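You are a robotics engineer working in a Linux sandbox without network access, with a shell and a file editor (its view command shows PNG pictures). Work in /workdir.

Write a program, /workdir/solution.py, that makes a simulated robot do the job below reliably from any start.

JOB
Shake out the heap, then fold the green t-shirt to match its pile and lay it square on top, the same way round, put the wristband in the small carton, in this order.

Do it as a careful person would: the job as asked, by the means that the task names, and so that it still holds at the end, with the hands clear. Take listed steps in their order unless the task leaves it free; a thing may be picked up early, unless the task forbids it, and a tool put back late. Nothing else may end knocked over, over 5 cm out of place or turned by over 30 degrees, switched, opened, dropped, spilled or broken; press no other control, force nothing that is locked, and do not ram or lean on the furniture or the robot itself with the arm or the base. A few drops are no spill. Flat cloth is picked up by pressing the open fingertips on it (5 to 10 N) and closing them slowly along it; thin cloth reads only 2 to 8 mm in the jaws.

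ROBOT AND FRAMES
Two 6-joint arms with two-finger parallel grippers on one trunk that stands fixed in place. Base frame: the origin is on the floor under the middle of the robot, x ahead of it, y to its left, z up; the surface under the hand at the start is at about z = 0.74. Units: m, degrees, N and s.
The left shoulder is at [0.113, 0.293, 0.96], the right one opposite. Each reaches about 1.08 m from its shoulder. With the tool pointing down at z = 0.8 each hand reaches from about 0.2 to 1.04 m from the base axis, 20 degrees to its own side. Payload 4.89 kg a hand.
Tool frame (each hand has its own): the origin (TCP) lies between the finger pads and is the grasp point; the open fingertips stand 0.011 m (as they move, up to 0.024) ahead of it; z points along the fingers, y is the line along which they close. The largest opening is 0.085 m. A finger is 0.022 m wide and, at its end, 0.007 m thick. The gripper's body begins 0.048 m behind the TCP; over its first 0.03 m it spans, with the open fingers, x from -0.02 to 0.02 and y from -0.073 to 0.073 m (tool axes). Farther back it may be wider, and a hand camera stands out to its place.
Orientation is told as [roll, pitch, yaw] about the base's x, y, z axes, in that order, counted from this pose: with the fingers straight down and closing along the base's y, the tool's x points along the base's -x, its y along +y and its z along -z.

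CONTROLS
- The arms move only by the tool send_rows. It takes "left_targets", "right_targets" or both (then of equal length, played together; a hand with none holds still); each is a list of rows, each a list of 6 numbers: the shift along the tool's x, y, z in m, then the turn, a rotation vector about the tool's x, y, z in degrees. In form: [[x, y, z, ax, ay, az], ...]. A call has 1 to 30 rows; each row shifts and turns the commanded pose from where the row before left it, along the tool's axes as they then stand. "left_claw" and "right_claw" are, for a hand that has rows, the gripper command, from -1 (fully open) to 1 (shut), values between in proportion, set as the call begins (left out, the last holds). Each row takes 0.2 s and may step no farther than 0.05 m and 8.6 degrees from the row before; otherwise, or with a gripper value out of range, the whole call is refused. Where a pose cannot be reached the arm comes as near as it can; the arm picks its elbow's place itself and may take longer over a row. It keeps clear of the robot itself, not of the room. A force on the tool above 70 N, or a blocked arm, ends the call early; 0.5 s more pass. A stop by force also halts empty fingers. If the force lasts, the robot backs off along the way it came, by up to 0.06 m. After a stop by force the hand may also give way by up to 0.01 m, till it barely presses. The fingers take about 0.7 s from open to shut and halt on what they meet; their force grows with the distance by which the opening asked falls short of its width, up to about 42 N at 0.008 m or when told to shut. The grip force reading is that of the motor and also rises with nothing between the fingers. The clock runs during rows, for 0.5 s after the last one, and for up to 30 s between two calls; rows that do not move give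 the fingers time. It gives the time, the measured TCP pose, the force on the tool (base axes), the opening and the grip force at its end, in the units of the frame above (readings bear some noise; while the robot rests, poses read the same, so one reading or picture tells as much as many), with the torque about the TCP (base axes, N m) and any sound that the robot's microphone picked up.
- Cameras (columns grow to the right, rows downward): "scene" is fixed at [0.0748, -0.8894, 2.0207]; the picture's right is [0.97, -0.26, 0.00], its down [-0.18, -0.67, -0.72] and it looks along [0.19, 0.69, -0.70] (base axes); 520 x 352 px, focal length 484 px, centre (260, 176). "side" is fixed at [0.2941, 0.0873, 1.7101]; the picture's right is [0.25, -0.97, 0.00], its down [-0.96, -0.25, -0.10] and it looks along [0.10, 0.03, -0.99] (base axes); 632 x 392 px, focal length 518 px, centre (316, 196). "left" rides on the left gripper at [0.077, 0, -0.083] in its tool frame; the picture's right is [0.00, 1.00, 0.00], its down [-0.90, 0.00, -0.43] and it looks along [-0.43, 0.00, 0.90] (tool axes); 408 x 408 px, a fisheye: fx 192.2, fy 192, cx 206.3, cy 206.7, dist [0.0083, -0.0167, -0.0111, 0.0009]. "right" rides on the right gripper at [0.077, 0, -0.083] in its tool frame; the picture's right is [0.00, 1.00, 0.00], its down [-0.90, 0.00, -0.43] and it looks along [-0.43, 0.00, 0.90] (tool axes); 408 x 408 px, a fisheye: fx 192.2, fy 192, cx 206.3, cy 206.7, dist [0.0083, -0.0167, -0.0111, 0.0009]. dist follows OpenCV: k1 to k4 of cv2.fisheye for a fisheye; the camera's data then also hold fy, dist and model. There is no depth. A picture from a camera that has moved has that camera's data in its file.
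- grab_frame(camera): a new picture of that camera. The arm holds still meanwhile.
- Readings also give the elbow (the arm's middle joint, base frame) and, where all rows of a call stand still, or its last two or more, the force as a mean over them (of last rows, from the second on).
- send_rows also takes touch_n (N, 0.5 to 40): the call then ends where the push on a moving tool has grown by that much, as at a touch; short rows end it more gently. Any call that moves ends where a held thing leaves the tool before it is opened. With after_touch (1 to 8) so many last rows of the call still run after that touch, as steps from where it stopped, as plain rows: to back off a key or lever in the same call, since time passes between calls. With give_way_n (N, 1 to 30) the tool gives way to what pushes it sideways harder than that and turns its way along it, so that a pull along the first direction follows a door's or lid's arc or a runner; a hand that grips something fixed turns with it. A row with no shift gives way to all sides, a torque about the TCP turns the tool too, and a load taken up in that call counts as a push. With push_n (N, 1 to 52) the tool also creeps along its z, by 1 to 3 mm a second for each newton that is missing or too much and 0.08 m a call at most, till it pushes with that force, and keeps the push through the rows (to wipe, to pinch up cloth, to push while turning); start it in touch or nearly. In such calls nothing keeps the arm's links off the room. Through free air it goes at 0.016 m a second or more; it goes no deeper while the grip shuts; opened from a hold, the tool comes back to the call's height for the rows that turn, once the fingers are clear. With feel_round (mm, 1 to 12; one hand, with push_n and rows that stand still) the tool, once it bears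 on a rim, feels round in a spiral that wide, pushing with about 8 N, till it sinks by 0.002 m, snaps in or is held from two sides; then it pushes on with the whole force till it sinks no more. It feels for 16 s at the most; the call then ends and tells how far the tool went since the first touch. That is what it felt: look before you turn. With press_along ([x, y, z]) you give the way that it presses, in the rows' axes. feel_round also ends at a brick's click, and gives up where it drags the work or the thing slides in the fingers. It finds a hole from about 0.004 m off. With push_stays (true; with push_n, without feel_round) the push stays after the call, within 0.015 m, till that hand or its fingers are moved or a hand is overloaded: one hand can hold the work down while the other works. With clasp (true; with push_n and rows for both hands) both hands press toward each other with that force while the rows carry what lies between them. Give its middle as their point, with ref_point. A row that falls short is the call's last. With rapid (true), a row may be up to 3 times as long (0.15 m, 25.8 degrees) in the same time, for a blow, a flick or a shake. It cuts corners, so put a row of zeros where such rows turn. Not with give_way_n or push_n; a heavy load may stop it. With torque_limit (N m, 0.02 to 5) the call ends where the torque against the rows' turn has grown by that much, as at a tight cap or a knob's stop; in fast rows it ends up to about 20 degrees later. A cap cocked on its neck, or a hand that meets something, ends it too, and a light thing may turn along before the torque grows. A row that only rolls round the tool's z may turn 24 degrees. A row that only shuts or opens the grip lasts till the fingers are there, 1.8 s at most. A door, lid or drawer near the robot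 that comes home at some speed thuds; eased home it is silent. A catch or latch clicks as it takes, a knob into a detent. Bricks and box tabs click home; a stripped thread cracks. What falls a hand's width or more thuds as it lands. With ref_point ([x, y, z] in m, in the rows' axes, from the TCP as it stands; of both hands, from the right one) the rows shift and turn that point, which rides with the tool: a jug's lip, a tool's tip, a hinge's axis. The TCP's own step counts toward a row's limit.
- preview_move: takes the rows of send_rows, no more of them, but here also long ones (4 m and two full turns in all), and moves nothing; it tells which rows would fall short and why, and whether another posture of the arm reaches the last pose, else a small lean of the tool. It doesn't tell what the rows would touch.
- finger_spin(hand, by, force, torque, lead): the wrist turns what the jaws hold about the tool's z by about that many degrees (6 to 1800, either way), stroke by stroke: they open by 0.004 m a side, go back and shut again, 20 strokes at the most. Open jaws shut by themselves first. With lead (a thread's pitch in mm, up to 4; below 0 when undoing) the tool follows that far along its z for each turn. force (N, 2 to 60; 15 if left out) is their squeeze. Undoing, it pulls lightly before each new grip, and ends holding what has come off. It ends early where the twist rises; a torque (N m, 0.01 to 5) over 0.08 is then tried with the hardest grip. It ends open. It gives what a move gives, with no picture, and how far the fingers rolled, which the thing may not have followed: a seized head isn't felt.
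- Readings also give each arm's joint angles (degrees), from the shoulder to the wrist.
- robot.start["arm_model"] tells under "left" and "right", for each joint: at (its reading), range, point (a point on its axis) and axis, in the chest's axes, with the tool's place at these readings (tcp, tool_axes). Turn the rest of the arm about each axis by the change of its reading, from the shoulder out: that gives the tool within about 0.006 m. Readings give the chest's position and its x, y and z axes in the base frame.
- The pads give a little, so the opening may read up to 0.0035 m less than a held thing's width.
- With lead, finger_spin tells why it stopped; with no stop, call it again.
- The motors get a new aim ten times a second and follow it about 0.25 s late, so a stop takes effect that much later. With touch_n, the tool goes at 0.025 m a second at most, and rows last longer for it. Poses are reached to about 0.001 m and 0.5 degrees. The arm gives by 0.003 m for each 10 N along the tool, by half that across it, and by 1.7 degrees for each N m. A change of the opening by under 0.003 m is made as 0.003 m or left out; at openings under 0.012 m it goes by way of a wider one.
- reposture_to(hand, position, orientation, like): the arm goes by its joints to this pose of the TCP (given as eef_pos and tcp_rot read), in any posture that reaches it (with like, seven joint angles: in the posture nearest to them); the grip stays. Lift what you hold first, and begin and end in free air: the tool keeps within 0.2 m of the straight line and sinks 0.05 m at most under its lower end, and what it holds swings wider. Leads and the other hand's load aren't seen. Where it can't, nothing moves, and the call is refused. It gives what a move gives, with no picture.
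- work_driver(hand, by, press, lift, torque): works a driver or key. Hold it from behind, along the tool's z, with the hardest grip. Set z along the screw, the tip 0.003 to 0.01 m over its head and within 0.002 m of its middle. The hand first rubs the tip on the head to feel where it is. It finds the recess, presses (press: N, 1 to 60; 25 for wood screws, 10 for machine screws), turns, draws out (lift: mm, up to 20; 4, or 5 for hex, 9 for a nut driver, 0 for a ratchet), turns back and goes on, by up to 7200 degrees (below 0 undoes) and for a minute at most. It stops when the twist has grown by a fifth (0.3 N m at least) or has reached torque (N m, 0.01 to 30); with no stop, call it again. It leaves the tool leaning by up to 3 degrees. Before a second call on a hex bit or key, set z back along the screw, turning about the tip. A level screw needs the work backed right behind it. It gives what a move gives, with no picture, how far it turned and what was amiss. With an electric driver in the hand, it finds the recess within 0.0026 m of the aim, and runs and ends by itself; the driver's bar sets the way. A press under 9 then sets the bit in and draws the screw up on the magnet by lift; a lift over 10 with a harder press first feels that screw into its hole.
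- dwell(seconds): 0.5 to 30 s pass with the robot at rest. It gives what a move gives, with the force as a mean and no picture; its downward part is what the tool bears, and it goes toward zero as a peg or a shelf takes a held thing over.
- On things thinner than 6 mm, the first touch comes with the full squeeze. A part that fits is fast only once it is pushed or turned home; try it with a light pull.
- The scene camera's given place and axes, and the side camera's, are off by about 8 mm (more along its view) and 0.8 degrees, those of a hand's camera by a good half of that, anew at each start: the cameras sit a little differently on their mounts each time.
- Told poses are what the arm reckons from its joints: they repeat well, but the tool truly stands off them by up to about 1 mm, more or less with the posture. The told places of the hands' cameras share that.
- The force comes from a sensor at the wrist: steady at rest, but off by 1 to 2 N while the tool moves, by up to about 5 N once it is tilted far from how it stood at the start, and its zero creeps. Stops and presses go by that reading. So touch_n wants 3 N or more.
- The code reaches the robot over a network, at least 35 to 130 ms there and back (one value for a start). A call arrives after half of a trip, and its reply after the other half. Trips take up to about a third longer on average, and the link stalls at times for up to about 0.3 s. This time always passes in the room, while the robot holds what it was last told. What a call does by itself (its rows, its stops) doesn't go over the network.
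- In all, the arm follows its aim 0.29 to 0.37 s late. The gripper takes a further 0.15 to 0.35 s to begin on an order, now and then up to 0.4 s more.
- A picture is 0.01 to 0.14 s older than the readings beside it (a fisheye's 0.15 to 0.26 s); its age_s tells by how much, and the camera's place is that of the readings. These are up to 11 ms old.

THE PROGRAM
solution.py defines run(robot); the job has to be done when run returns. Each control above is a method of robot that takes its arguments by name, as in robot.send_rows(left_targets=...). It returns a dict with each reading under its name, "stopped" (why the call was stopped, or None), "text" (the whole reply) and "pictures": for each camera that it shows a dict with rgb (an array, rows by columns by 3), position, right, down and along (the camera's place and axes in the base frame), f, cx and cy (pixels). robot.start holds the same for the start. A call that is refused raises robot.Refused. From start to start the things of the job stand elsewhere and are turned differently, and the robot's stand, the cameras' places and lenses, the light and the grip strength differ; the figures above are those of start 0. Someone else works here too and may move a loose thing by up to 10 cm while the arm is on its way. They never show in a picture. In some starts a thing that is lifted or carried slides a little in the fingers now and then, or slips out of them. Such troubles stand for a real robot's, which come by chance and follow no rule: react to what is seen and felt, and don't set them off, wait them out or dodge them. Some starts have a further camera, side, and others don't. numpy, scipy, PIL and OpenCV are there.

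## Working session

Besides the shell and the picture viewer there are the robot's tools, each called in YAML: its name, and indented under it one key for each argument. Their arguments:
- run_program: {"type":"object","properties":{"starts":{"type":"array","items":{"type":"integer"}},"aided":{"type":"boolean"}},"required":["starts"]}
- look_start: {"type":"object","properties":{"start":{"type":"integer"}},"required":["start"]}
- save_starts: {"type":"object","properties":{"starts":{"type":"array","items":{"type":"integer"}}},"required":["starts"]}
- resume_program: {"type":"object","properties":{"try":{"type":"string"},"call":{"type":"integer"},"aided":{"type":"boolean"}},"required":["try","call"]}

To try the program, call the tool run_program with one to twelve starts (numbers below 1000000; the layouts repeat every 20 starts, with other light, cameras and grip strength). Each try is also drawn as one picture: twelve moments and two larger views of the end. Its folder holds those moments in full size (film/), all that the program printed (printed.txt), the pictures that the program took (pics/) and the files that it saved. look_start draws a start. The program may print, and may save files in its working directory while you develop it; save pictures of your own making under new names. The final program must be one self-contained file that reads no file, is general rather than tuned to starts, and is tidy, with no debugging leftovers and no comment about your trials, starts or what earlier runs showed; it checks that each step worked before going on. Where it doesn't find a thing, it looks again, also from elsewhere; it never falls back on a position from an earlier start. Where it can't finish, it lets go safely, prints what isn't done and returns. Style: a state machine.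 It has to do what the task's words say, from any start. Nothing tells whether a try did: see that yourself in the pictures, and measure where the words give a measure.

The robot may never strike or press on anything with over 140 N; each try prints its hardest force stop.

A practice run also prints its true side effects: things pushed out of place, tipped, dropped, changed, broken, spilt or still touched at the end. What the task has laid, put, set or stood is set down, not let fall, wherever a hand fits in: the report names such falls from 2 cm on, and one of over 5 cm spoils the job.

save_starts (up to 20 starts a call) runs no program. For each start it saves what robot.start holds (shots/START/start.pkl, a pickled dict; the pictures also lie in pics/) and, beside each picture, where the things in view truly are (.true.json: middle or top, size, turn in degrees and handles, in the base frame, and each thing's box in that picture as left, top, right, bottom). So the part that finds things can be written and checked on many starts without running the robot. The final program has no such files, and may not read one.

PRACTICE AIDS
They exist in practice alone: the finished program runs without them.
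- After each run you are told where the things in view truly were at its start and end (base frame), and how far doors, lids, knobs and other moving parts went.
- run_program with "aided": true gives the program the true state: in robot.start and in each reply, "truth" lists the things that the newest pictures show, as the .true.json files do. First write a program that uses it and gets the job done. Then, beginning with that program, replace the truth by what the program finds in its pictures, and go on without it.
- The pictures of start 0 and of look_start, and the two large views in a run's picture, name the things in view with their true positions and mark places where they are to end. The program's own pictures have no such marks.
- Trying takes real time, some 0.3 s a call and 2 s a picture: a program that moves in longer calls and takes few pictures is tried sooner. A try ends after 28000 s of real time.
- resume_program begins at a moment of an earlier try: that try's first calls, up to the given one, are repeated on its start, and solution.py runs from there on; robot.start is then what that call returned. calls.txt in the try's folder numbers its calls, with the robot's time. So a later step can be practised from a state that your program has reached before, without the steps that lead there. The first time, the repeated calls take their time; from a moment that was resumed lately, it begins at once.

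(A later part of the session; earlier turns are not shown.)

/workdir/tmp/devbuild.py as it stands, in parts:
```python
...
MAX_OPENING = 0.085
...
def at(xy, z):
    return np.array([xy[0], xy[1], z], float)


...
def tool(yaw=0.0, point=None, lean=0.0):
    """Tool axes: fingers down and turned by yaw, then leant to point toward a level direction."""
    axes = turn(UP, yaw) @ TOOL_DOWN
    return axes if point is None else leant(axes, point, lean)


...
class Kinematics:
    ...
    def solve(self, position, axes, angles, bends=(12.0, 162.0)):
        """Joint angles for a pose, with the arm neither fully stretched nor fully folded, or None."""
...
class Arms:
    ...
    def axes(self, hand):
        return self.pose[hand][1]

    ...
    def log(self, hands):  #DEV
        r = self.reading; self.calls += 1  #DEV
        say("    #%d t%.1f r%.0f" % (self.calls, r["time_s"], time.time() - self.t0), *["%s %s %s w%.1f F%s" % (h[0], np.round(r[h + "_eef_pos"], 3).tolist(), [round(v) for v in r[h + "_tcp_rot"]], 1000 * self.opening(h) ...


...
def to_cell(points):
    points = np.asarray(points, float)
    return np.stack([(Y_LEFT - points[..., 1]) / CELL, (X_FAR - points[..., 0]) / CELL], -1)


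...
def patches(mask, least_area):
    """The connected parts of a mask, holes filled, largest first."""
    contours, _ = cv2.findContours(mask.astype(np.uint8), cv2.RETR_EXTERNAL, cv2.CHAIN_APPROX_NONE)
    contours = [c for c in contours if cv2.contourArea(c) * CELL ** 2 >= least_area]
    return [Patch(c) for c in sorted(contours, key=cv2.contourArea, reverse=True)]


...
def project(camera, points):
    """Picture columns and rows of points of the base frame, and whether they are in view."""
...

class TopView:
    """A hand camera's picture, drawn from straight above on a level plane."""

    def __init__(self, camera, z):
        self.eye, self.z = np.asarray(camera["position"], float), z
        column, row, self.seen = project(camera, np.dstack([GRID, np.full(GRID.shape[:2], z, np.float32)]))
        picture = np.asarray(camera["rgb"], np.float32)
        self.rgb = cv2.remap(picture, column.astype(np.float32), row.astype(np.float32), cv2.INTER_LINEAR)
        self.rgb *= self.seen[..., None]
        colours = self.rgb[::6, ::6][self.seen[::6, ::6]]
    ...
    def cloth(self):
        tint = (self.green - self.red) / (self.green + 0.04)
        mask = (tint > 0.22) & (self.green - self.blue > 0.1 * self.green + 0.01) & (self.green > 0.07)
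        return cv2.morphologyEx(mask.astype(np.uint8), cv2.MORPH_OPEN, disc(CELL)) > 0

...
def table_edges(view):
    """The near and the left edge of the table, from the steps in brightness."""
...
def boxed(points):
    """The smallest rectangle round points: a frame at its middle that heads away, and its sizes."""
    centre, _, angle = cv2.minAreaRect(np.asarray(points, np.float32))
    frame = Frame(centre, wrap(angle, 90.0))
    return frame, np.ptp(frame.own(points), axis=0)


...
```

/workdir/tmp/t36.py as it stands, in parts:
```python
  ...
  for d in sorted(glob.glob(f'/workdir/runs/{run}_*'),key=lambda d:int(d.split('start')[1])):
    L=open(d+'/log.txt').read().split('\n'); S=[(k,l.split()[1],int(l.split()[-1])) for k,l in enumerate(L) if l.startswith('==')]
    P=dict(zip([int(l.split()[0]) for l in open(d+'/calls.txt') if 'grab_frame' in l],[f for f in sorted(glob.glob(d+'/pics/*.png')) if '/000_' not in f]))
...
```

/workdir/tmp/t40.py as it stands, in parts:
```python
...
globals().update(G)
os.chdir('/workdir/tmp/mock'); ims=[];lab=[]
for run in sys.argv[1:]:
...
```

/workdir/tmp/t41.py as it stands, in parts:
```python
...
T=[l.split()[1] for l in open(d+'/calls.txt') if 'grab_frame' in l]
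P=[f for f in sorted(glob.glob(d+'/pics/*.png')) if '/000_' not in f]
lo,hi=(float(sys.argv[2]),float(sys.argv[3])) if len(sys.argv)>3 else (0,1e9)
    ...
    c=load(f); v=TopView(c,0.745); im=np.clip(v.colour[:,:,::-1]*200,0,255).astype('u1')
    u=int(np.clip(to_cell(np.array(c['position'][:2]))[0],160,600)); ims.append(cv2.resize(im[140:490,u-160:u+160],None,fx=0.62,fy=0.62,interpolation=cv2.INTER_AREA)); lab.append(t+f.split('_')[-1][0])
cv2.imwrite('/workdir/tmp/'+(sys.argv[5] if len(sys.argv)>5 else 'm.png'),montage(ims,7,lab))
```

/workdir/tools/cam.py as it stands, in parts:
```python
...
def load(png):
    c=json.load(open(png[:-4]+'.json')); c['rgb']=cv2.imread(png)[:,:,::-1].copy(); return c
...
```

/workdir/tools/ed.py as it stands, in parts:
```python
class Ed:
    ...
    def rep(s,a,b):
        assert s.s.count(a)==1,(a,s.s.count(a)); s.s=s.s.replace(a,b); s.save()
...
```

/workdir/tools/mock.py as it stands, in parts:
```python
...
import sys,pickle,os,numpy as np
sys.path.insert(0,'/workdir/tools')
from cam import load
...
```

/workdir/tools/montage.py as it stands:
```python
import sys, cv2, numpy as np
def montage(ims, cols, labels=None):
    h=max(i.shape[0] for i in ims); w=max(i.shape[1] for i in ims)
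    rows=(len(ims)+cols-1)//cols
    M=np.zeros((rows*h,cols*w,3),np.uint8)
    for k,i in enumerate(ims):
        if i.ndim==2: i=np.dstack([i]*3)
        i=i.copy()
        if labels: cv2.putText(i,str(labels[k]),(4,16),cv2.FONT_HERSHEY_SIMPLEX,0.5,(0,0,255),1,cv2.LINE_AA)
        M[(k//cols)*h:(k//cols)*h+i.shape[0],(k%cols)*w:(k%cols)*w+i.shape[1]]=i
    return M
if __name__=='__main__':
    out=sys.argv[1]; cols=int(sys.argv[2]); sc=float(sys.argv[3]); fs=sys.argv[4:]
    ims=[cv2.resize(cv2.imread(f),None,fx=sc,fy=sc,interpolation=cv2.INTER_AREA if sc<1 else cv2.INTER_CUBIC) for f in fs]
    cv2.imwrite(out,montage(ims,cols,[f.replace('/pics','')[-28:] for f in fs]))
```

View /workdir/tmp/m.png

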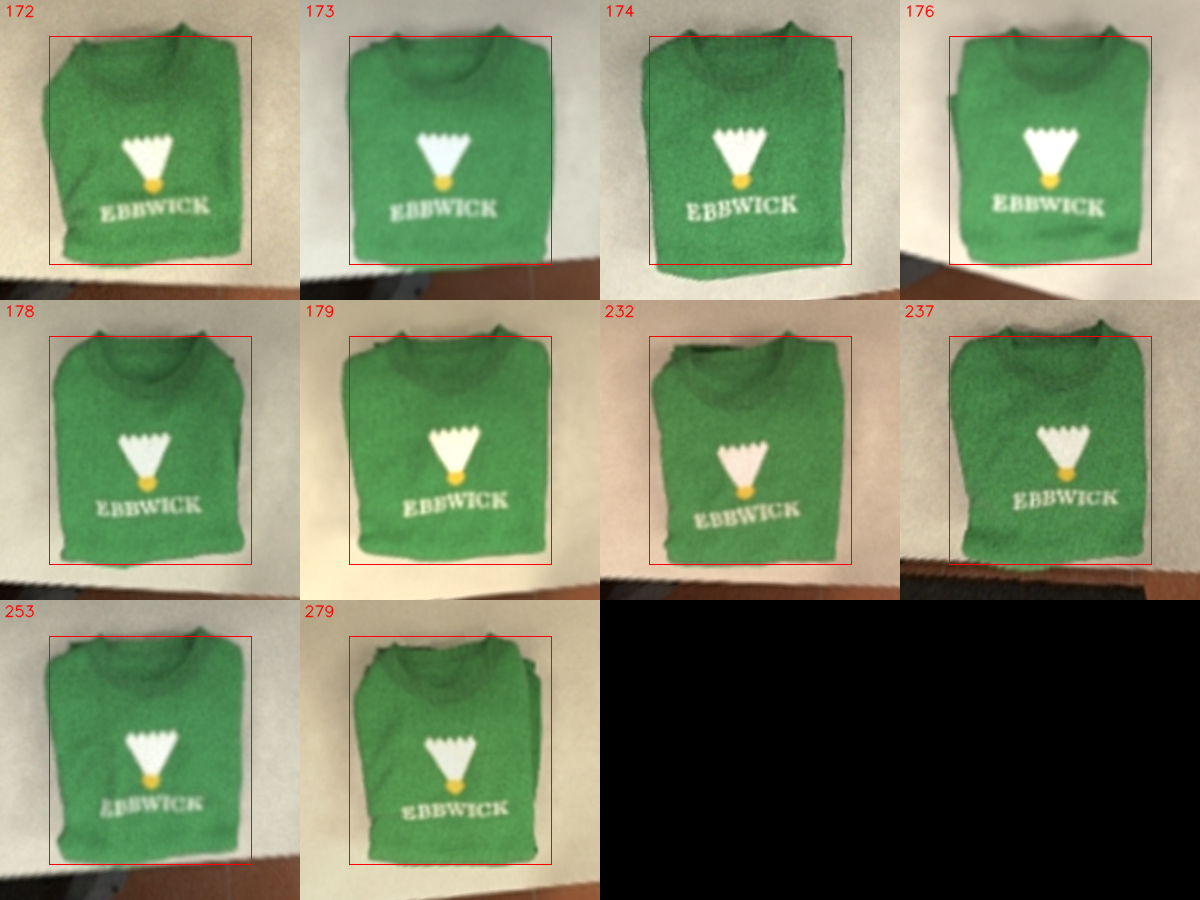

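```bash
cd /workdir; cat > tmp/t42.py <<'E'
import sys,glob; sys.path.insert(0,'/workdir/tools')
from mock import *
from montage import montage
globals().update(G); os.chdir('/workdir/tmp/mock'); ims=[];lab=[]
for d in sorted(glob.glob('/workdir/runs/03[56]_*')):
    P=[f for f in sorted(glob.glob(d+'/pics/*.png')) if '/000_' not in f]
    Lf=[f for f in P if 'left' in f]
    v=TopView(load(Lf[0]),0.743); e0=table_edges(v)
    seen=[min(patches(TopView(load(f),0.78).cloth(),0.008),key=lambda p:np.linalg.norm(p.centre-[0.46,0])).centre for f in Lf[2:4]]
    err=np.linalg.solve((tool()-tool(-90))[:2,:2],seen[0]-seen[1])
    c=load(Lf[4]); c['position']=np.array(c['position'])-tool()@at(err,0); v2=TopView(c,0.743); e1=table_edges(v2)
    n=int(d.split('start')[1])%20; true={2:.28,13:.28,5:.18,15:.18,17:.18}.get(n,.23)
    print(d[-12:],true,np.round(e0,3),np.round(e1,3),(1000*err).round(1),np.round(load(Lf[0])['position'],3))
    if d[-3:] in('175','177','165'):
        im=np.clip(v2.colour[:,:,::-1]*200,0,255).astype('u1').copy(); u,w=to_cell(np.array(e1)).astype(int); im[w]=(0,0,255); im[:,u]=(0,0,255); ims.append(im[100:,:560]); lab.append(d[-3:])
cv2.imwrite('/workdir/tmp/m.png',montage(ims,3,lab))
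E
python tmp/t42.py
```

```text
035_start160 0.23 [0.224 0.552] [0.232 0.554] [ 7.7 -1.9] [0.482 0.011 1.233]
035_start161 0.23 [0.238 0.542] [0.236 0.54 ] [-1.   2.8] [0.483 0.012 1.232]
035_start162 0.28 [0.29  0.538] [0.29  0.538] [-1.3 -1. ] [0.482 0.01  1.232]
035_start163 0.23 [0.234 0.552] [0.236 0.55 ] [1.8 3.3] [0.484 0.01  1.233]
035_start164 0.23 [0.238 0.532] [0.238 0.54 ] [-0.4 -7.4] [0.483 0.012 1.232]
035_start165 0.18 [0.188 0.542] [0.188 0.542] [-1.8  0.8] [0.482 0.012 1.233]
035_start166 0.23 [0.24 0.54] [0.24  0.538] [0.7 0.7] [0.484 0.013 1.233]
035_start167 0.23 [0.232 0.526] [0.238 0.532] [ 4.9 -5.8] [0.483 0.009 1.232]
035_start168 0.23 [0.23  0.552] [0.23  0.552] [1.2 0.9] [0.482 0.01  1.232]
035_start169 0.23 [0.22  0.558] [0.232 0.55 ] [11.   6.8] [0.484 0.009 1.232]
035_start170 0.23 [0.248 0.528] [0.242 0.53 ] [-5.  -0.7] [0.485 0.01  1.229]
035_start171 0.23 [0.24  0.548] [0.236 0.55 ] [-4.3 -2.4] [0.484 0.009 1.232]
036_start172 0.23 [0.236 0.54 ] [0.236 0.538] [1.3 0.4] [0.482 0.01  1.232]
036_start173 0.28 [0.278 0.64 ] [0.284 0.642] [ 5.4 -0.2] [0.483 0.013 1.233]
036_start174 0.23 [0.24 0.54] [0.24  0.542] [ 0.6 -1.4] [0.483 0.01  1.232]
036_start175 0.18 [0.21  0.522] [0.198 0.526] [-11.   -3.6] [0.488 0.011 1.222]
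036_start176 0.23 [0.234 0.54 ] [0.234 0.542] [ 1.9 -3. ] [0.482 0.009 1.232]
036_start177 0.18 [0.178 0.55 ] [0.184 0.55 ] [ 7.5 -1. ] [0.482 0.011 1.232]
036_start178 0.23 [0.236 0.536] [0.24 0.54] [ 2.7 -3.3] [0.484 0.01  1.232]
036_start179 0.23 [0.242 0.534] [0.24  0.536] [-2.3 -2.6] [0.483 0.011 1.233]
036_start232 0.23 [0.224 0.54 ] [0.23  0.544] [ 6.2 -3.5] [0.483 0.009 1.232]
036_start237 0.18 [0.186 0.544] [0.19  0.544] [2.8 0.9] [0.482 0.01  1.233]
036_start253 0.28 [0.284 0.622] [0.288 0.63 ] [ 3.9 -3.9] [0.484 0.013 1.232]
036_start279 0.23 [0.238 0.55 ] [0.234 0.55 ] [-3.5  1.6] [0.483 0.012 1.232]
```

View /workdir/tmp/m.png

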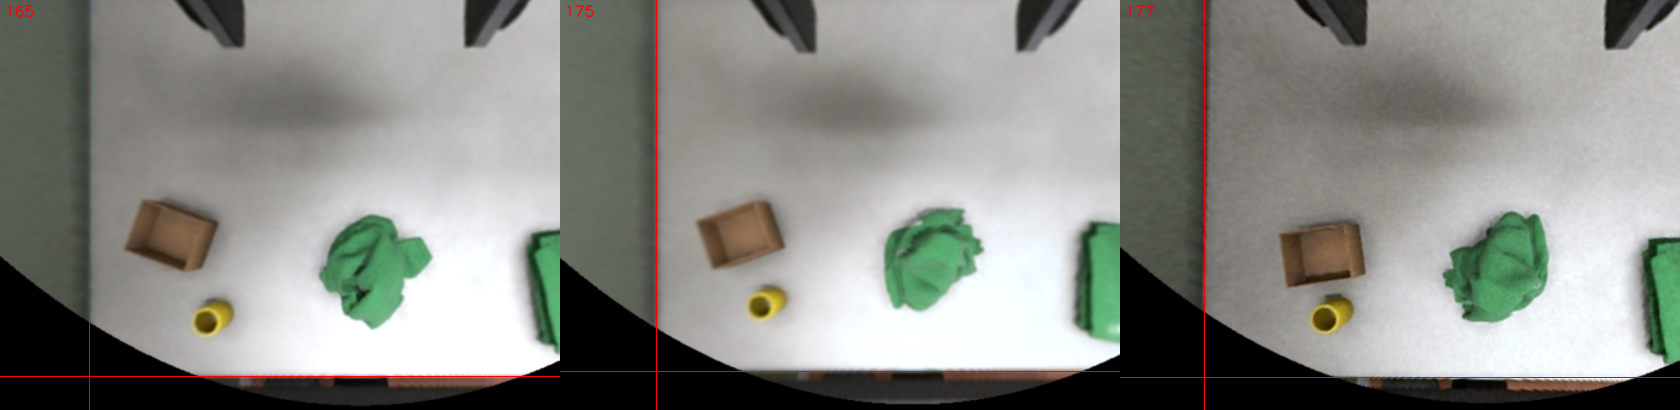

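```bash
cd /workdir; cat > tmp/t43.py <<'E'
import sys,glob; sys.path.insert(0,'/workdir/tools')
from mock import *
from montage import montage
globals().update(G); os.chdir('/workdir/tmp/mock'); ims=[];lab=[]
for r in ('035_start165','036_start175','036_start177','035_start170'):
  P=[f for f in sorted(glob.glob('/workdir/runs/'+r+'/pics/*.png')) if '/000_' not in f]
  for f in P[:2]:
    c=load(f); print(f[-30:],{k:(np.round(v,4).tolist() if k!='model' else v) for k,v in c.items() if k in('f','fy','cx','cy','dist','position')},c['rgb'].shape)
    im=np.asarray(c['rgb'])[:,:,::-1].copy(); h,w=im.shape[:2]
    ims.append(cv2.resize(cv2.resize(im,(408,408))[200:360,90:320],None,fx=3,fy=3,interpolation=cv2.INTER_NEAREST)); lab.append(r[-3:]+f.split('_')[-1][0])
cv2.imwrite('/workdir/tmp/m.png',montage(ims[:6],2,lab[:6]))
E
python tmp/t43.py
```

```text
035_start165/pics/003_left.png {'position': [0.4821, 0.0117, 1.233], 'f': 192.2, 'cx': 206.3, 'cy': 206.7, 'fy': 192.0, 'dist': [0.0083, -0.0167, -0.0111, 0.0009]} (408, 408, 3)
35_start165/pics/004_right.png {'position': [0.4826, -0.4505, 1.2342], 'f': 192.2, 'cx': 206.3, 'cy': 206.7, 'fy': 192.0, 'dist': [0.0083, -0.0167, -0.0111, 0.0009]} (408, 408, 3)
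036_start175/pics/003_left.png {'position': [0.4884, 0.0107, 1.2225], 'f': 192.2, 'cx': 206.3, 'cy': 206.7, 'fy': 192.0, 'dist': [0.0083, -0.0167, -0.0111, 0.0009]} (408, 408, 3)
36_start175/pics/004_right.png {'position': [0.4823, -0.4498, 1.2332], 'f': 192.2, 'cx': 206.3, 'cy': 206.7, 'fy': 192.0, 'dist': [0.0083, -0.0167, -0.0111, 0.0009]} (408, 408, 3)
036_start177/pics/003_left.png {'position': [0.482, 0.0108, 1.2318], 'f': 192.2, 'cx': 206.3, 'cy': 206.7, 'fy': 192.0, 'dist': [0.0083, -0.0167, -0.0111, 0.0009]} (408, 408, 3)
36_start177/pics/004_right.png {'position': [0.482, -0.4507, 1.2337], 'f': 192.2, 'cx': 206.3, 'cy': 206.7, 'fy': 192.0, 'dist': [0.0083, -0.0167, -0.0111, 0.0009]} (408, 408, 3)
035_start170/pics/003_left.png {'position': [0.485, 0.0103, 1.229], 'f': 192.2, 'cx': 206.3, 'cy': 206.7, 'fy': 192.0, 'dist': [0.0083, -0.0167, -0.0111, 0.0009]} (408, 408, 3)
35_start170/pics/004_right.png {'position': [0.4824, -0.4508, 1.2334], 'f': 192.2, 'cx': 206.3, 'cy': 206.7, 'fy': 192.0, 'dist': [0.0083, -0.0167, -0.0111, 0.0009]} (408, 408, 3)
```

View /workdir/tmp/m.png

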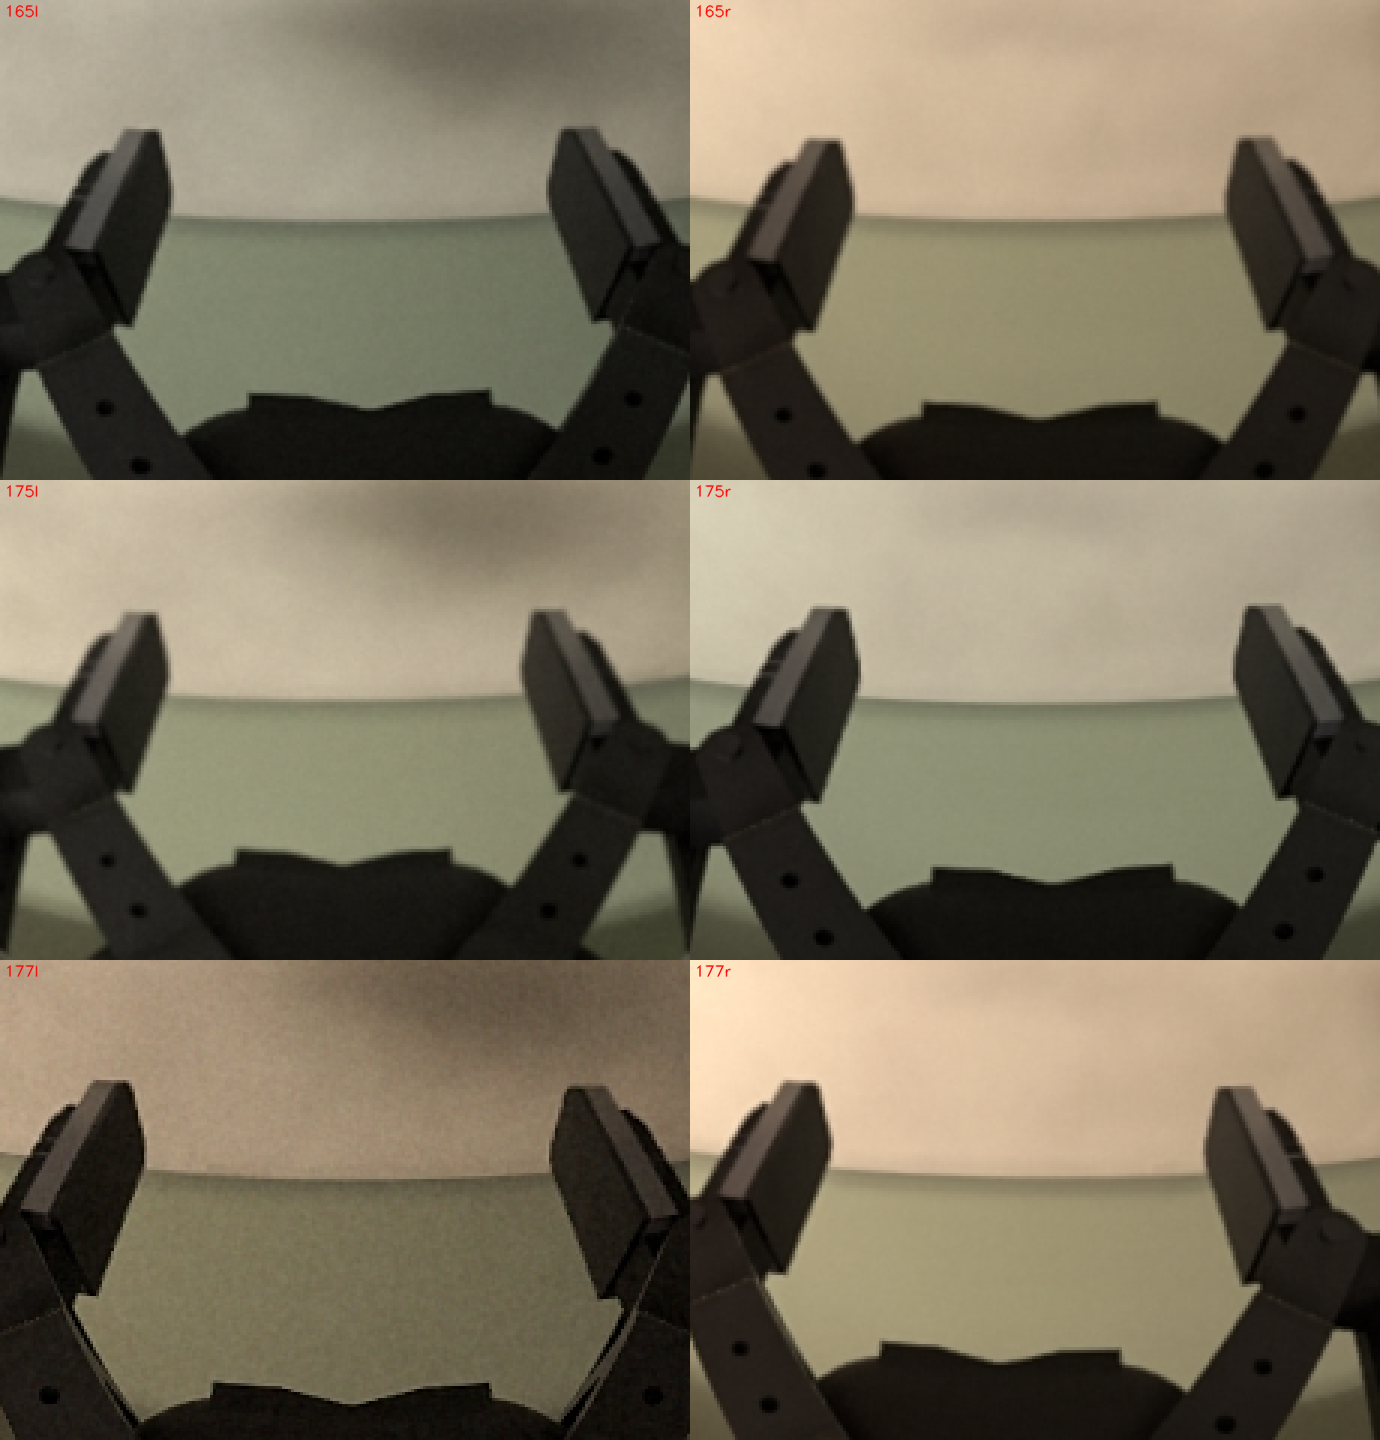

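```bash
cd /workdir; cat > tmp/t44.py <<'E'
import sys,glob,re; sys.path.insert(0,'/workdir/tools')
from mock import *
globals().update(G); os.chdir('/workdir/tmp/mock')
def seen_opening(camera, tips, axes):
    step=0.0002
    lines = tips + np.linspace(-0.008, 0.008, 5)[:, None, None] * axes[:, 0] + np.arange(-300, 301)[:, None] * step * axes[:, 1]
    column, row, _ = project(camera, lines)
    grey = ndimage.map_coordinates(np.mean(camera["rgb"], 2), [row, column], order=1)
    out=0
    for half in (grey[:, 300:], grey[:, 300::-1]):
        level=0.5*(np.median(half[:,100:150],axis=1,keepdims=True)+half.min(1,keepdims=True))
        out=out+np.argmax(half<level,axis=1)*step
    return out
rows=[]
for d in sorted(glob.glob('/workdir/runs/03[3-6]_*')):
    P=[f for f in sorted(glob.glob(d+'/pics/*.png')) if '/000_' not in f]; r=[]
    for f,tcp in zip(P[:2],([0.56,0.01,1.15],[0.56,-0.45,1.15])):
        c=load(f); Rc=np.array([c['right'],c['down'],c['along']]).T; Rt=np.array([[0,1,0],[-0.9026,0,-0.4305],[-0.4305,0,0.9026]]).T; axes=Rc@Rt.T
        pos=np.array(c['position']); back=pos-axes@[0.077,0,-0.083]; s=(back-tcp)@c['along']; s=s if s>0.003 else 0; tcp=back-s*np.array(c['along'])
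        tips=tcp+0.011*axes[:,2]; g=seen_opening(c,tips,axes); h=(tips-pos)@axes[:,2]
        r.append((h*(0.085/np.median(g)-1),np.ptp(g),s))
    v=TopView(load(P[0]),0.743); e=table_edges(v); n=int(d.split('start')[1])%20
    vr=TopView(load(P[1]),0.78); size=boxed(sorted(patches(vr.cloth(),0.03),key=lambda p:p.centre[1])[0].outline)[1]
    L=open(d+'/log.txt').read() if os.path.exists(d+'/log.txt') else ''
    fl=re.findall(r'flat\? \S+ \[(.*?)\] (\S+) ',L); w=[np.array(a.split(),float).reshape(3,2).sum(1)[1] for a,b in fl]
    print(d[-12:],(1000*np.array(r)).round(1).tolist(),np.round(e,3),size.round(3),np.round(w,3),[b for a,b in fl])
    rows.append([r[0][0],r[1][0],e[1]-(0.1 if n==13 else 0),e[0]-{2:.28,13:.28,5:.18,15:.18,17:.18}.get(n,.23),*size,max(w) if w else np.nan,max(float(b) for a,b in fl) if fl else np.nan])
R=np.array(rows); print(np.nanmean(R,0).round(4),np.nanstd(R,0).round(4))
for i,j in((0,2),(0,3),(1,4),(1,5),(0,6),(0,7)):
    k=np.isfinite(R[:,j]); p=np.polyfit(R[k,i],R[k,j],1); print(i,j,p.round(4),np.corrcoef(R[k,i],R[k,j])[0,1].round(2),np.std(R[k,j]-np.polyval(p,R[k,i])).round(4))
E
python tmp/t44.py
```

```text
033_start120 [[3.9, 0.8, 0.0], [-0.4, 0.8, 0.0]] [0.236 0.548] [0.204 0.228] [0.332] ['-0.005']
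033_start122 [[6.9, 0.6, 0.0], [-1.1, 1.2, 0.0]] [0.302 0.534] [0.203 0.227] [0.328 0.338 0.328] ['-0.02', '-0.017', '-0.013']
033_start123 [[3.4, 1.8, 0.0], [4.9, 3.4, 0.0]] [0.24  0.538] [0.2   0.228] [0.318 0.33 ] ['-0.003', '-0.004']
033_start125 [[-6.4, 57.4, 0.0], [-9.0, 48.8, 0.0]] [0.184 0.54 ] [0.209 0.233] [0.339] ['0.012']
033_start127 [[-0.7, 43.4, 0.0], [-3.2, 1.8, 0.0]] [0.238 0.538] [0.206 0.228] [0.332] ['-0.007']
033_start129 [[92.7, 58.2, 0.0], [-5.8, 55.8, 0.0]] [0.228 0.554] [0.205 0.229] [0.342] ['0.011']
033_start132 [[-12.3, 52.8, 0.0], [-2.6, 3.8, 0.0]] [0.224 0.562] [0.206 0.228] [0.342] ['0.01']
033_start133 [[-13.1, 65.0, 0.0], [3.4, 2.8, 0.0]] [0.274 0.65 ] [0.203 0.225] [0.347] ['0.02']
033_start135 [[-3.0, 1.0, 0.0], [-3.8, 0.2, 0.0]] [0.186 0.546] [0.206 0.23 ] [0.342] ['0.008']
033_start137 [[-0.2, 0.8, 0.0], [9.2, 2.6, 0.0]] [0.186 0.544] [0.2   0.222] [0.34  0.339] ['0.006', '0.004']
033_start138 [[-13.3, 55.2, 0.0], [5.6, 3.4, 0.0]] [0.228 0.542] [0.202 0.224] [0.36  0.355 0.342] ['-0.025', '-0.018', '0.014']
033_start139 [[-5.8, 0.4, 0.0], [-0.4, 44.8, 0.0]] [0.232 0.538] [0.205 0.227] [0.341] ['0.005']
034_start140 [[-0.9, 43.8, 0.0], [1.6, 0.8, 0.0]] [0.234 0.538] [0.203 0.225] [0.34] ['0.001']
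034_start141 [[-4.2, 47.6, 0.0], [-7.9, 55.8, 0.0]] [0.236 0.54 ] [0.206 0.229] [0.337] ['0.007']
034_start144 [[-7.0, 44.8, 0.0], [5.1, 1.8, 0.0]] [0.228 0.546] [0.198 0.226] [0.335] ['0.005']
034_start146 [[0.4, 0.4, 0.0], [0.4, 1.4, 0.0]] [0.236 0.554] [0.203 0.227] [0.337] ['0.008']
034_start148 [[-8.6, 1.0, 0.0], [-6.2, 0.6, 0.0]] [0.222 0.554] [0.209 0.232] [0.332] ['0.009']
034_start150 [[2.3, 4.8, 0.0], [-4.6, 56.4, 0.0]] [0.236 0.534] [0.208 0.23 ] [0.34] ['-0.001']
034_start151 [[-3.4, 48.6, 0.0], [-1.7, 2.4, 0.0]] [0.238 0.538] [0.206 0.23 ] [0.341 0.347 0.332] ['0.008', '0.006', '-0.003']
034_start152 [[2.5, 44.8, 0.0], [-1.1, 2.0, 0.0]] [0.248 0.542] [0.204 0.228] [0.328 0.331 0.331 0.328 0.333 0.331 0.326] ['-0.015', '-0.016', '-0.018', '-0.017', '-0.018', '-0.019', '-0.006']
034_start153 [[-0.9, 1.2, 0.0], [-7.0, 0.6, 0.0]] [0.278 0.64 ] [0.208 0.23 ] [0.338] ['-0.003']
034_start154 [[5.4, 2.6, 0.0], [1.3, 45.6, 0.0]] [0.242 0.54 ] [0.203 0.224] [0.342 0.342 0.329] ['-0.036', '-0.026', '-0.003']
034_start156 [[-7.7, 0.4, 0.0], [-1.9, 49.4, 0.0]] [0.228 0.552] [0.204 0.227] [0.348 0.349] ['-0.01', '0.009']
034_start157 [[2.5, 0.4, 0.0], [0.4, 0.8, 0.0]] [0.19 0.54] [0.205 0.225] [0.334 0.331] ['-0.0', '0.003']
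035_start160 [[-10.6, 0.2, 0.0], [0.0, 1.8, 0.0]] [0.224 0.552] [0.204 0.226] [] []
035_start161 [[3.4, 1.6, 0.0], [0.9, 0.6, 0.0]] [0.238 0.542] [0.204 0.225] [] []
035_start162 [[8.2, 3.2, 0.0], [0.0, 2.6, 0.0]] [0.29  0.538] [0.204 0.226] [] []
035_start163 [[-2.6, 1.6, 0.0], [-2.4, 51.6, 0.0]] [0.234 0.552] [0.204 0.232] [] []
035_start164 [[2.3, 0.8, 0.0], [0.2, 2.2, 0.0]] [0.238 0.532] [0.202 0.232] [] []
035_start165 [[0.2, 40.2, 0.0], [0.2, 48.2, 0.0]] [0.188 0.542] [0.205 0.228] [] []
035_start166 [[5.6, 5.0, 0.0], [0.9, 1.0, 0.0]] [0.24 0.54] [0.203 0.228] [] []
035_start167 [[0.4, 2.8, 0.0], [-4.4, 54.2, 0.0]] [0.232 0.526] [0.206 0.228] [] []
035_start168 [[-8.1, 50.0, 0.0], [-1.9, 1.4, 0.0]] [0.23  0.552] [0.205 0.23 ] [] []
035_start169 [[-4.4, 2.8, 0.0], [3.0, 2.6, 0.0]] [0.22  0.558] [0.201 0.223] [] []
035_start170 [[12.5, 2.2, 4.6], [-7.7, 0.8, 0.0]] [0.248 0.528] [0.207 0.231] [] []
035_start171 [[-4.4, 61.4, 0.0], [2.7, 1.2, 0.0]] [0.24  0.548] [0.2  0.23] [] []
036_start172 [[3.2, 2.6, 0.0], [2.7, 0.6, 0.0]] [0.236 0.54 ] [0.202 0.224] [] []
036_start173 [[-0.7, 2.0, 0.0], [-2.4, 0.6, 0.0]] [0.278 0.64 ] [0.205 0.226] [] []
036_start174 [[-1.3, 0.4, 0.0], [-9.9, 47.4, 0.0]] [0.24 0.54] [0.209 0.231] [] []
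036_start175 [[17.3, 2.2, 11.8], [1.1, 0.4, 0.0]] [0.21  0.522] [0.204 0.228] [] []
036_start176 [[-3.8, 42.4, 0.0], [-3.0, 0.6, 0.0]] [0.234 0.54 ] [0.205 0.227] [] []
036_start177 [[-7.2, 1.0, 0.0], [1.1, 0.2, 0.0]] [0.178 0.55 ] [0.206 0.228] [] []
036_start178 [[1.8, 3.8, 0.0], [8.2, 4.6, 0.0]] [0.236 0.536] [0.202 0.222] [] []
036_start179 [[6.9, 1.2, 0.0], [2.7, 1.6, 0.0]] [0.242 0.534] [0.204 0.225] [] []
036_start232 [[-4.4, 46.2, 0.0], [3.4, 2.8, 0.0]] [0.224 0.54 ] [0.2   0.224] [] []
036_start237 [[2.7, 2.6, 0.0], [3.2, 1.4, 0.0]] [0.186 0.544] [0.203 0.226] [] []
036_start253 [[5.6, 7.2, 0.0], [4.9, 1.6, 0.0]] [0.284 0.622] [0.201 0.223] [] []
036_start279 [[-2.4, 47.6, 0.0], [9.8, 8.4, 0.0]] [0.238 0.55 ] [0.199 0.221] [] []
[ 1.100e-03 -2.000e-04  5.421e-01  5.000e-03  2.040e-01  2.273e-01
  3.395e-01  4.000e-03] [0.0147 0.0045 0.0086 0.0077 0.0026 0.0028 0.0065 0.0076]
0 2 [-0.0587  0.5421] -0.1 0.0085
0 3 [0.115  0.0049] 0.22 0.0075
1 4 [-0.5142  0.2039] -0.89 0.0012
1 5 [-0.5126  0.2271] -0.81 0.0017
0 6 [-0.0275  0.3396] -0.08 0.0065
0 7 [-0.0197  0.004 ] -0.05 0.0076
```

```bash
cd /workdir; python - <<'E'
import sys; sys.path.insert(0,'tools')
from ed import Ed
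e=Ed('30_vision.py')
e.rep('''class TopView:
''','''def mount_error(camera, tips, axes):
    """How much higher a hand's camera is told than it sits, from how far apart the open fingertips seem to it."""
    step, gap = 0.0002, 0.0
    for side in (1, -1):
        lines = (tips + np.linspace(-0.016, 0.016, 17)[:, None, None] * axes[:, 0]
                 + side * step * np.arange(300)[:, None] * axes[:, 1])
        column, row, _ = project(camera, lines)
        grey = ndimage.map_coordinates(np.mean(camera["rgb"], 2), [row, column], order=1)
        light = grey > 0.6 * np.median(grey[:, :100], axis=1, keepdims=True)
        gap += step * np.sort(np.cumprod(light, axis=1).sum(1))[2]
    return (tips - camera["position"]) @ axes[:, 2] * (1 - MAX_OPENING / max(gap, step))


class TopView:
''')
s=open('tmp/t44.py').read()
s=s.replace("g=seen_opening(c,tips,axes); h=(tips-pos)@axes[:,2]","c['position']=pos").replace("r.append((h*(0.085/np.median(g)-1),np.ptp(g),s))","r.append((mount_error(c,tips,axes),s))")
open('tmp/t44.py','w').write(s)
E
python tools/build.py dev tmp/devbuild.py; python tmp/t44.py | cut -c1-150
```

```text
1377 lines
033_start120 [[-4.2, 0.0], [0.0, 0.0]] [0.236 0.548] [0.204 0.228] [0.332] ['-0.005']
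033_start122 [[-6.9, 0.0], [0.9, 0.0]] [0.302 0.534] [0.203 0.227] [0.328 0.338 0.328] ['-0.02', '-0.017', '-0.013']
033_start123 [[-3.9, 0.0], [-5.1, 0.0]] [0.24  0.538] [0.2   0.228] [0.318 0.33 ] ['-0.003', '-0.004']
033_start125 [[6.2, 0.0], [9.0, 0.0]] [0.184 0.54 ] [0.209 0.233] [0.339] ['0.012']
033_start127 [[0.7, 0.0], [3.0, 0.0]] [0.238 0.538] [0.206 0.228] [0.332] ['-0.007']
033_start129 [[12.5, 0.0], [5.8, 0.0]] [0.228 0.554] [0.205 0.229] [0.342] ['0.011']
033_start132 [[12.1, 0.0], [2.4, 0.0]] [0.224 0.562] [0.206 0.228] [0.342] ['0.01']
033_start133 [[13.1, 0.0], [-3.7, 0.0]] [0.274 0.65 ] [0.203 0.225] [0.347] ['0.02']
033_start135 [[2.8, 0.0], [3.8, 0.0]] [0.186 0.546] [0.206 0.23 ] [0.342] ['0.008']
033_start137 [[-0.0, 0.0], [-9.5, 0.0]] [0.186 0.544] [0.2   0.222] [0.34  0.339] ['0.006', '0.004']
033_start138 [[13.1, 0.0], [-5.6, 0.0]] [0.228 0.542] [0.202 0.224] [0.36  0.355 0.342] ['-0.025', '-0.018', '0.014']
033_start139 [[5.4, 0.0], [0.0, 0.0]] [0.232 0.538] [0.205 0.227] [0.341] ['0.005']
034_start140 [[0.7, 0.0], [-1.8, 0.0]] [0.234 0.538] [0.203 0.225] [0.34] ['0.001']
034_start141 [[4.0, 0.0], [7.9, 0.0]] [0.236 0.54 ] [0.206 0.229] [0.337] ['0.007']
034_start144 [[6.8, 0.0], [-5.4, 0.0]] [0.228 0.546] [0.198 0.226] [0.335] ['0.005']
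034_start146 [[-0.9, 0.0], [-0.7, 0.0]] [0.236 0.554] [0.203 0.227] [0.337] ['0.008']
034_start148 [[8.5, 0.0], [6.0, 0.0]] [0.222 0.554] [0.209 0.232] [0.332] ['0.009']
034_start150 [[-3.0, 0.0], [4.4, 0.0]] [0.236 0.534] [0.208 0.23 ] [0.34] ['-0.001']
034_start151 [[3.2, 0.0], [1.3, 0.0]] [0.238 0.538] [0.206 0.23 ] [0.341 0.347 0.332] ['0.008', '0.006', '-0.003']
034_start152 [[-2.5, 0.0], [0.9, 0.0]] [0.248 0.542] [0.204 0.228] [0.328 0.331 0.331 0.328 0.333 0.331 0.326] ['-0.015', '-0.016', '-0.018', '-0.017'
034_start153 [[0.7, 0.0], [6.8, 0.0]] [0.278 0.64 ] [0.208 0.23 ] [0.338] ['-0.003']
034_start154 [[-5.9, 0.0], [-1.3, 0.0]] [0.242 0.54 ] [0.203 0.224] [0.342 0.342 0.329] ['-0.036', '-0.026', '-0.003']
034_start156 [[7.5, 0.0], [1.9, 0.0]] [0.228 0.552] [0.204 0.227] [0.348 0.349] ['-0.01', '0.009']
034_start157 [[-3.0, 0.0], [-0.7, 0.0]] [0.19 0.54] [0.205 0.225] [0.334 0.331] ['-0.0', '0.003']
035_start160 [[10.2, 0.0], [-0.2, 0.0]] [0.224 0.552] [0.204 0.226] [] []
035_start161 [[-3.7, 0.0], [-0.9, 0.0]] [0.238 0.542] [0.204 0.225] [] []
035_start162 [[-8.4, 0.0], [-0.2, 0.0]] [0.29  0.538] [0.204 0.226] [] []
035_start163 [[2.4, 0.0], [2.4, 0.0]] [0.234 0.552] [0.204 0.232] [] []
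035_start164 [[-2.7, 0.0], [-0.7, 0.0]] [0.238 0.532] [0.202 0.232] [] []
035_start165 [[-0.4, 0.0], [-0.2, 0.0]] [0.188 0.542] [0.205 0.228] [] []
035_start166 [[-6.1, 0.0], [-1.1, 0.0]] [0.24 0.54] [0.203 0.228] [] []
035_start167 [[-0.9, 0.0], [4.4, 0.0]] [0.232 0.526] [0.206 0.228] [] []
035_start168 [[8.1, 0.0], [1.7, 0.0]] [0.23  0.552] [0.205 0.23 ] [] []
035_start169 [[4.2, 0.0], [-3.4, 0.0]] [0.22  0.558] [0.201 0.223] [] []
035_start170 [[-12.8, 4.6], [7.5, 0.0]] [0.248 0.528] [0.207 0.231] [] []
035_start171 [[4.2, 0.0], [-3.0, 0.0]] [0.24  0.548] [0.2  0.23] [] []
036_start172 [[-3.4, 0.0], [-3.2, 0.0]] [0.236 0.54 ] [0.202 0.224] [] []
036_start173 [[0.4, 0.0], [2.2, 0.0]] [0.278 0.64 ] [0.205 0.226] [] []
036_start174 [[0.9, 0.0], [9.7, 0.0]] [0.24 0.54] [0.209 0.231] [] []
036_start175 [[-17.9, 11.8], [-1.3, 0.0]] [0.21  0.522] [0.204 0.228] [] []
036_start176 [[3.6, 0.0], [3.0, 0.0]] [0.234 0.54 ] [0.205 0.227] [] []
036_start177 [[7.2, 0.0], [-1.3, 0.0]] [0.178 0.55 ] [0.206 0.228] [] []
036_start178 [[-2.0, 0.0], [-8.7, 0.0]] [0.236 0.536] [0.202 0.222] [] []
036_start179 [[-7.1, 0.0], [-3.0, 0.0]] [0.242 0.534] [0.204 0.225] [] []
036_start232 [[4.0, 0.0], [-3.9, 0.0]] [0.224 0.54 ] [0.2   0.224] [] []
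036_start237 [[-3.2, 0.0], [-3.2, 0.0]] [0.186 0.544] [0.203 0.226] [] []
036_start253 [[-6.9, 0.0], [-5.1, 0.0]] [0.284 0.622] [0.201 0.223] [] []
036_start279 [[2.2, 0.0], [-11.7, 0.0]] [0.238 0.55 ] [0.199 0.221] [] []
[0.0008 0.     0.5421 0.005  0.204  0.2273 0.3395 0.004 ] [0.0066 0.0046 0.0086 0.0077 0.0026 0.0028 0.0065 0.0076]
0 2 [0.9243 0.5413] 0.71 0.006
0 3 [-0.9448  0.0058] -0.81 0.0045
1 4 [0.4964 0.204 ] 0.88 0.0012
1 5 [0.497  0.2273] 0.81 0.0017
0 6 [0.5951 0.3379] 0.55 0.0054
0 7 [1.0613e+00 1.0000e-03] 0.84 0.0041
```

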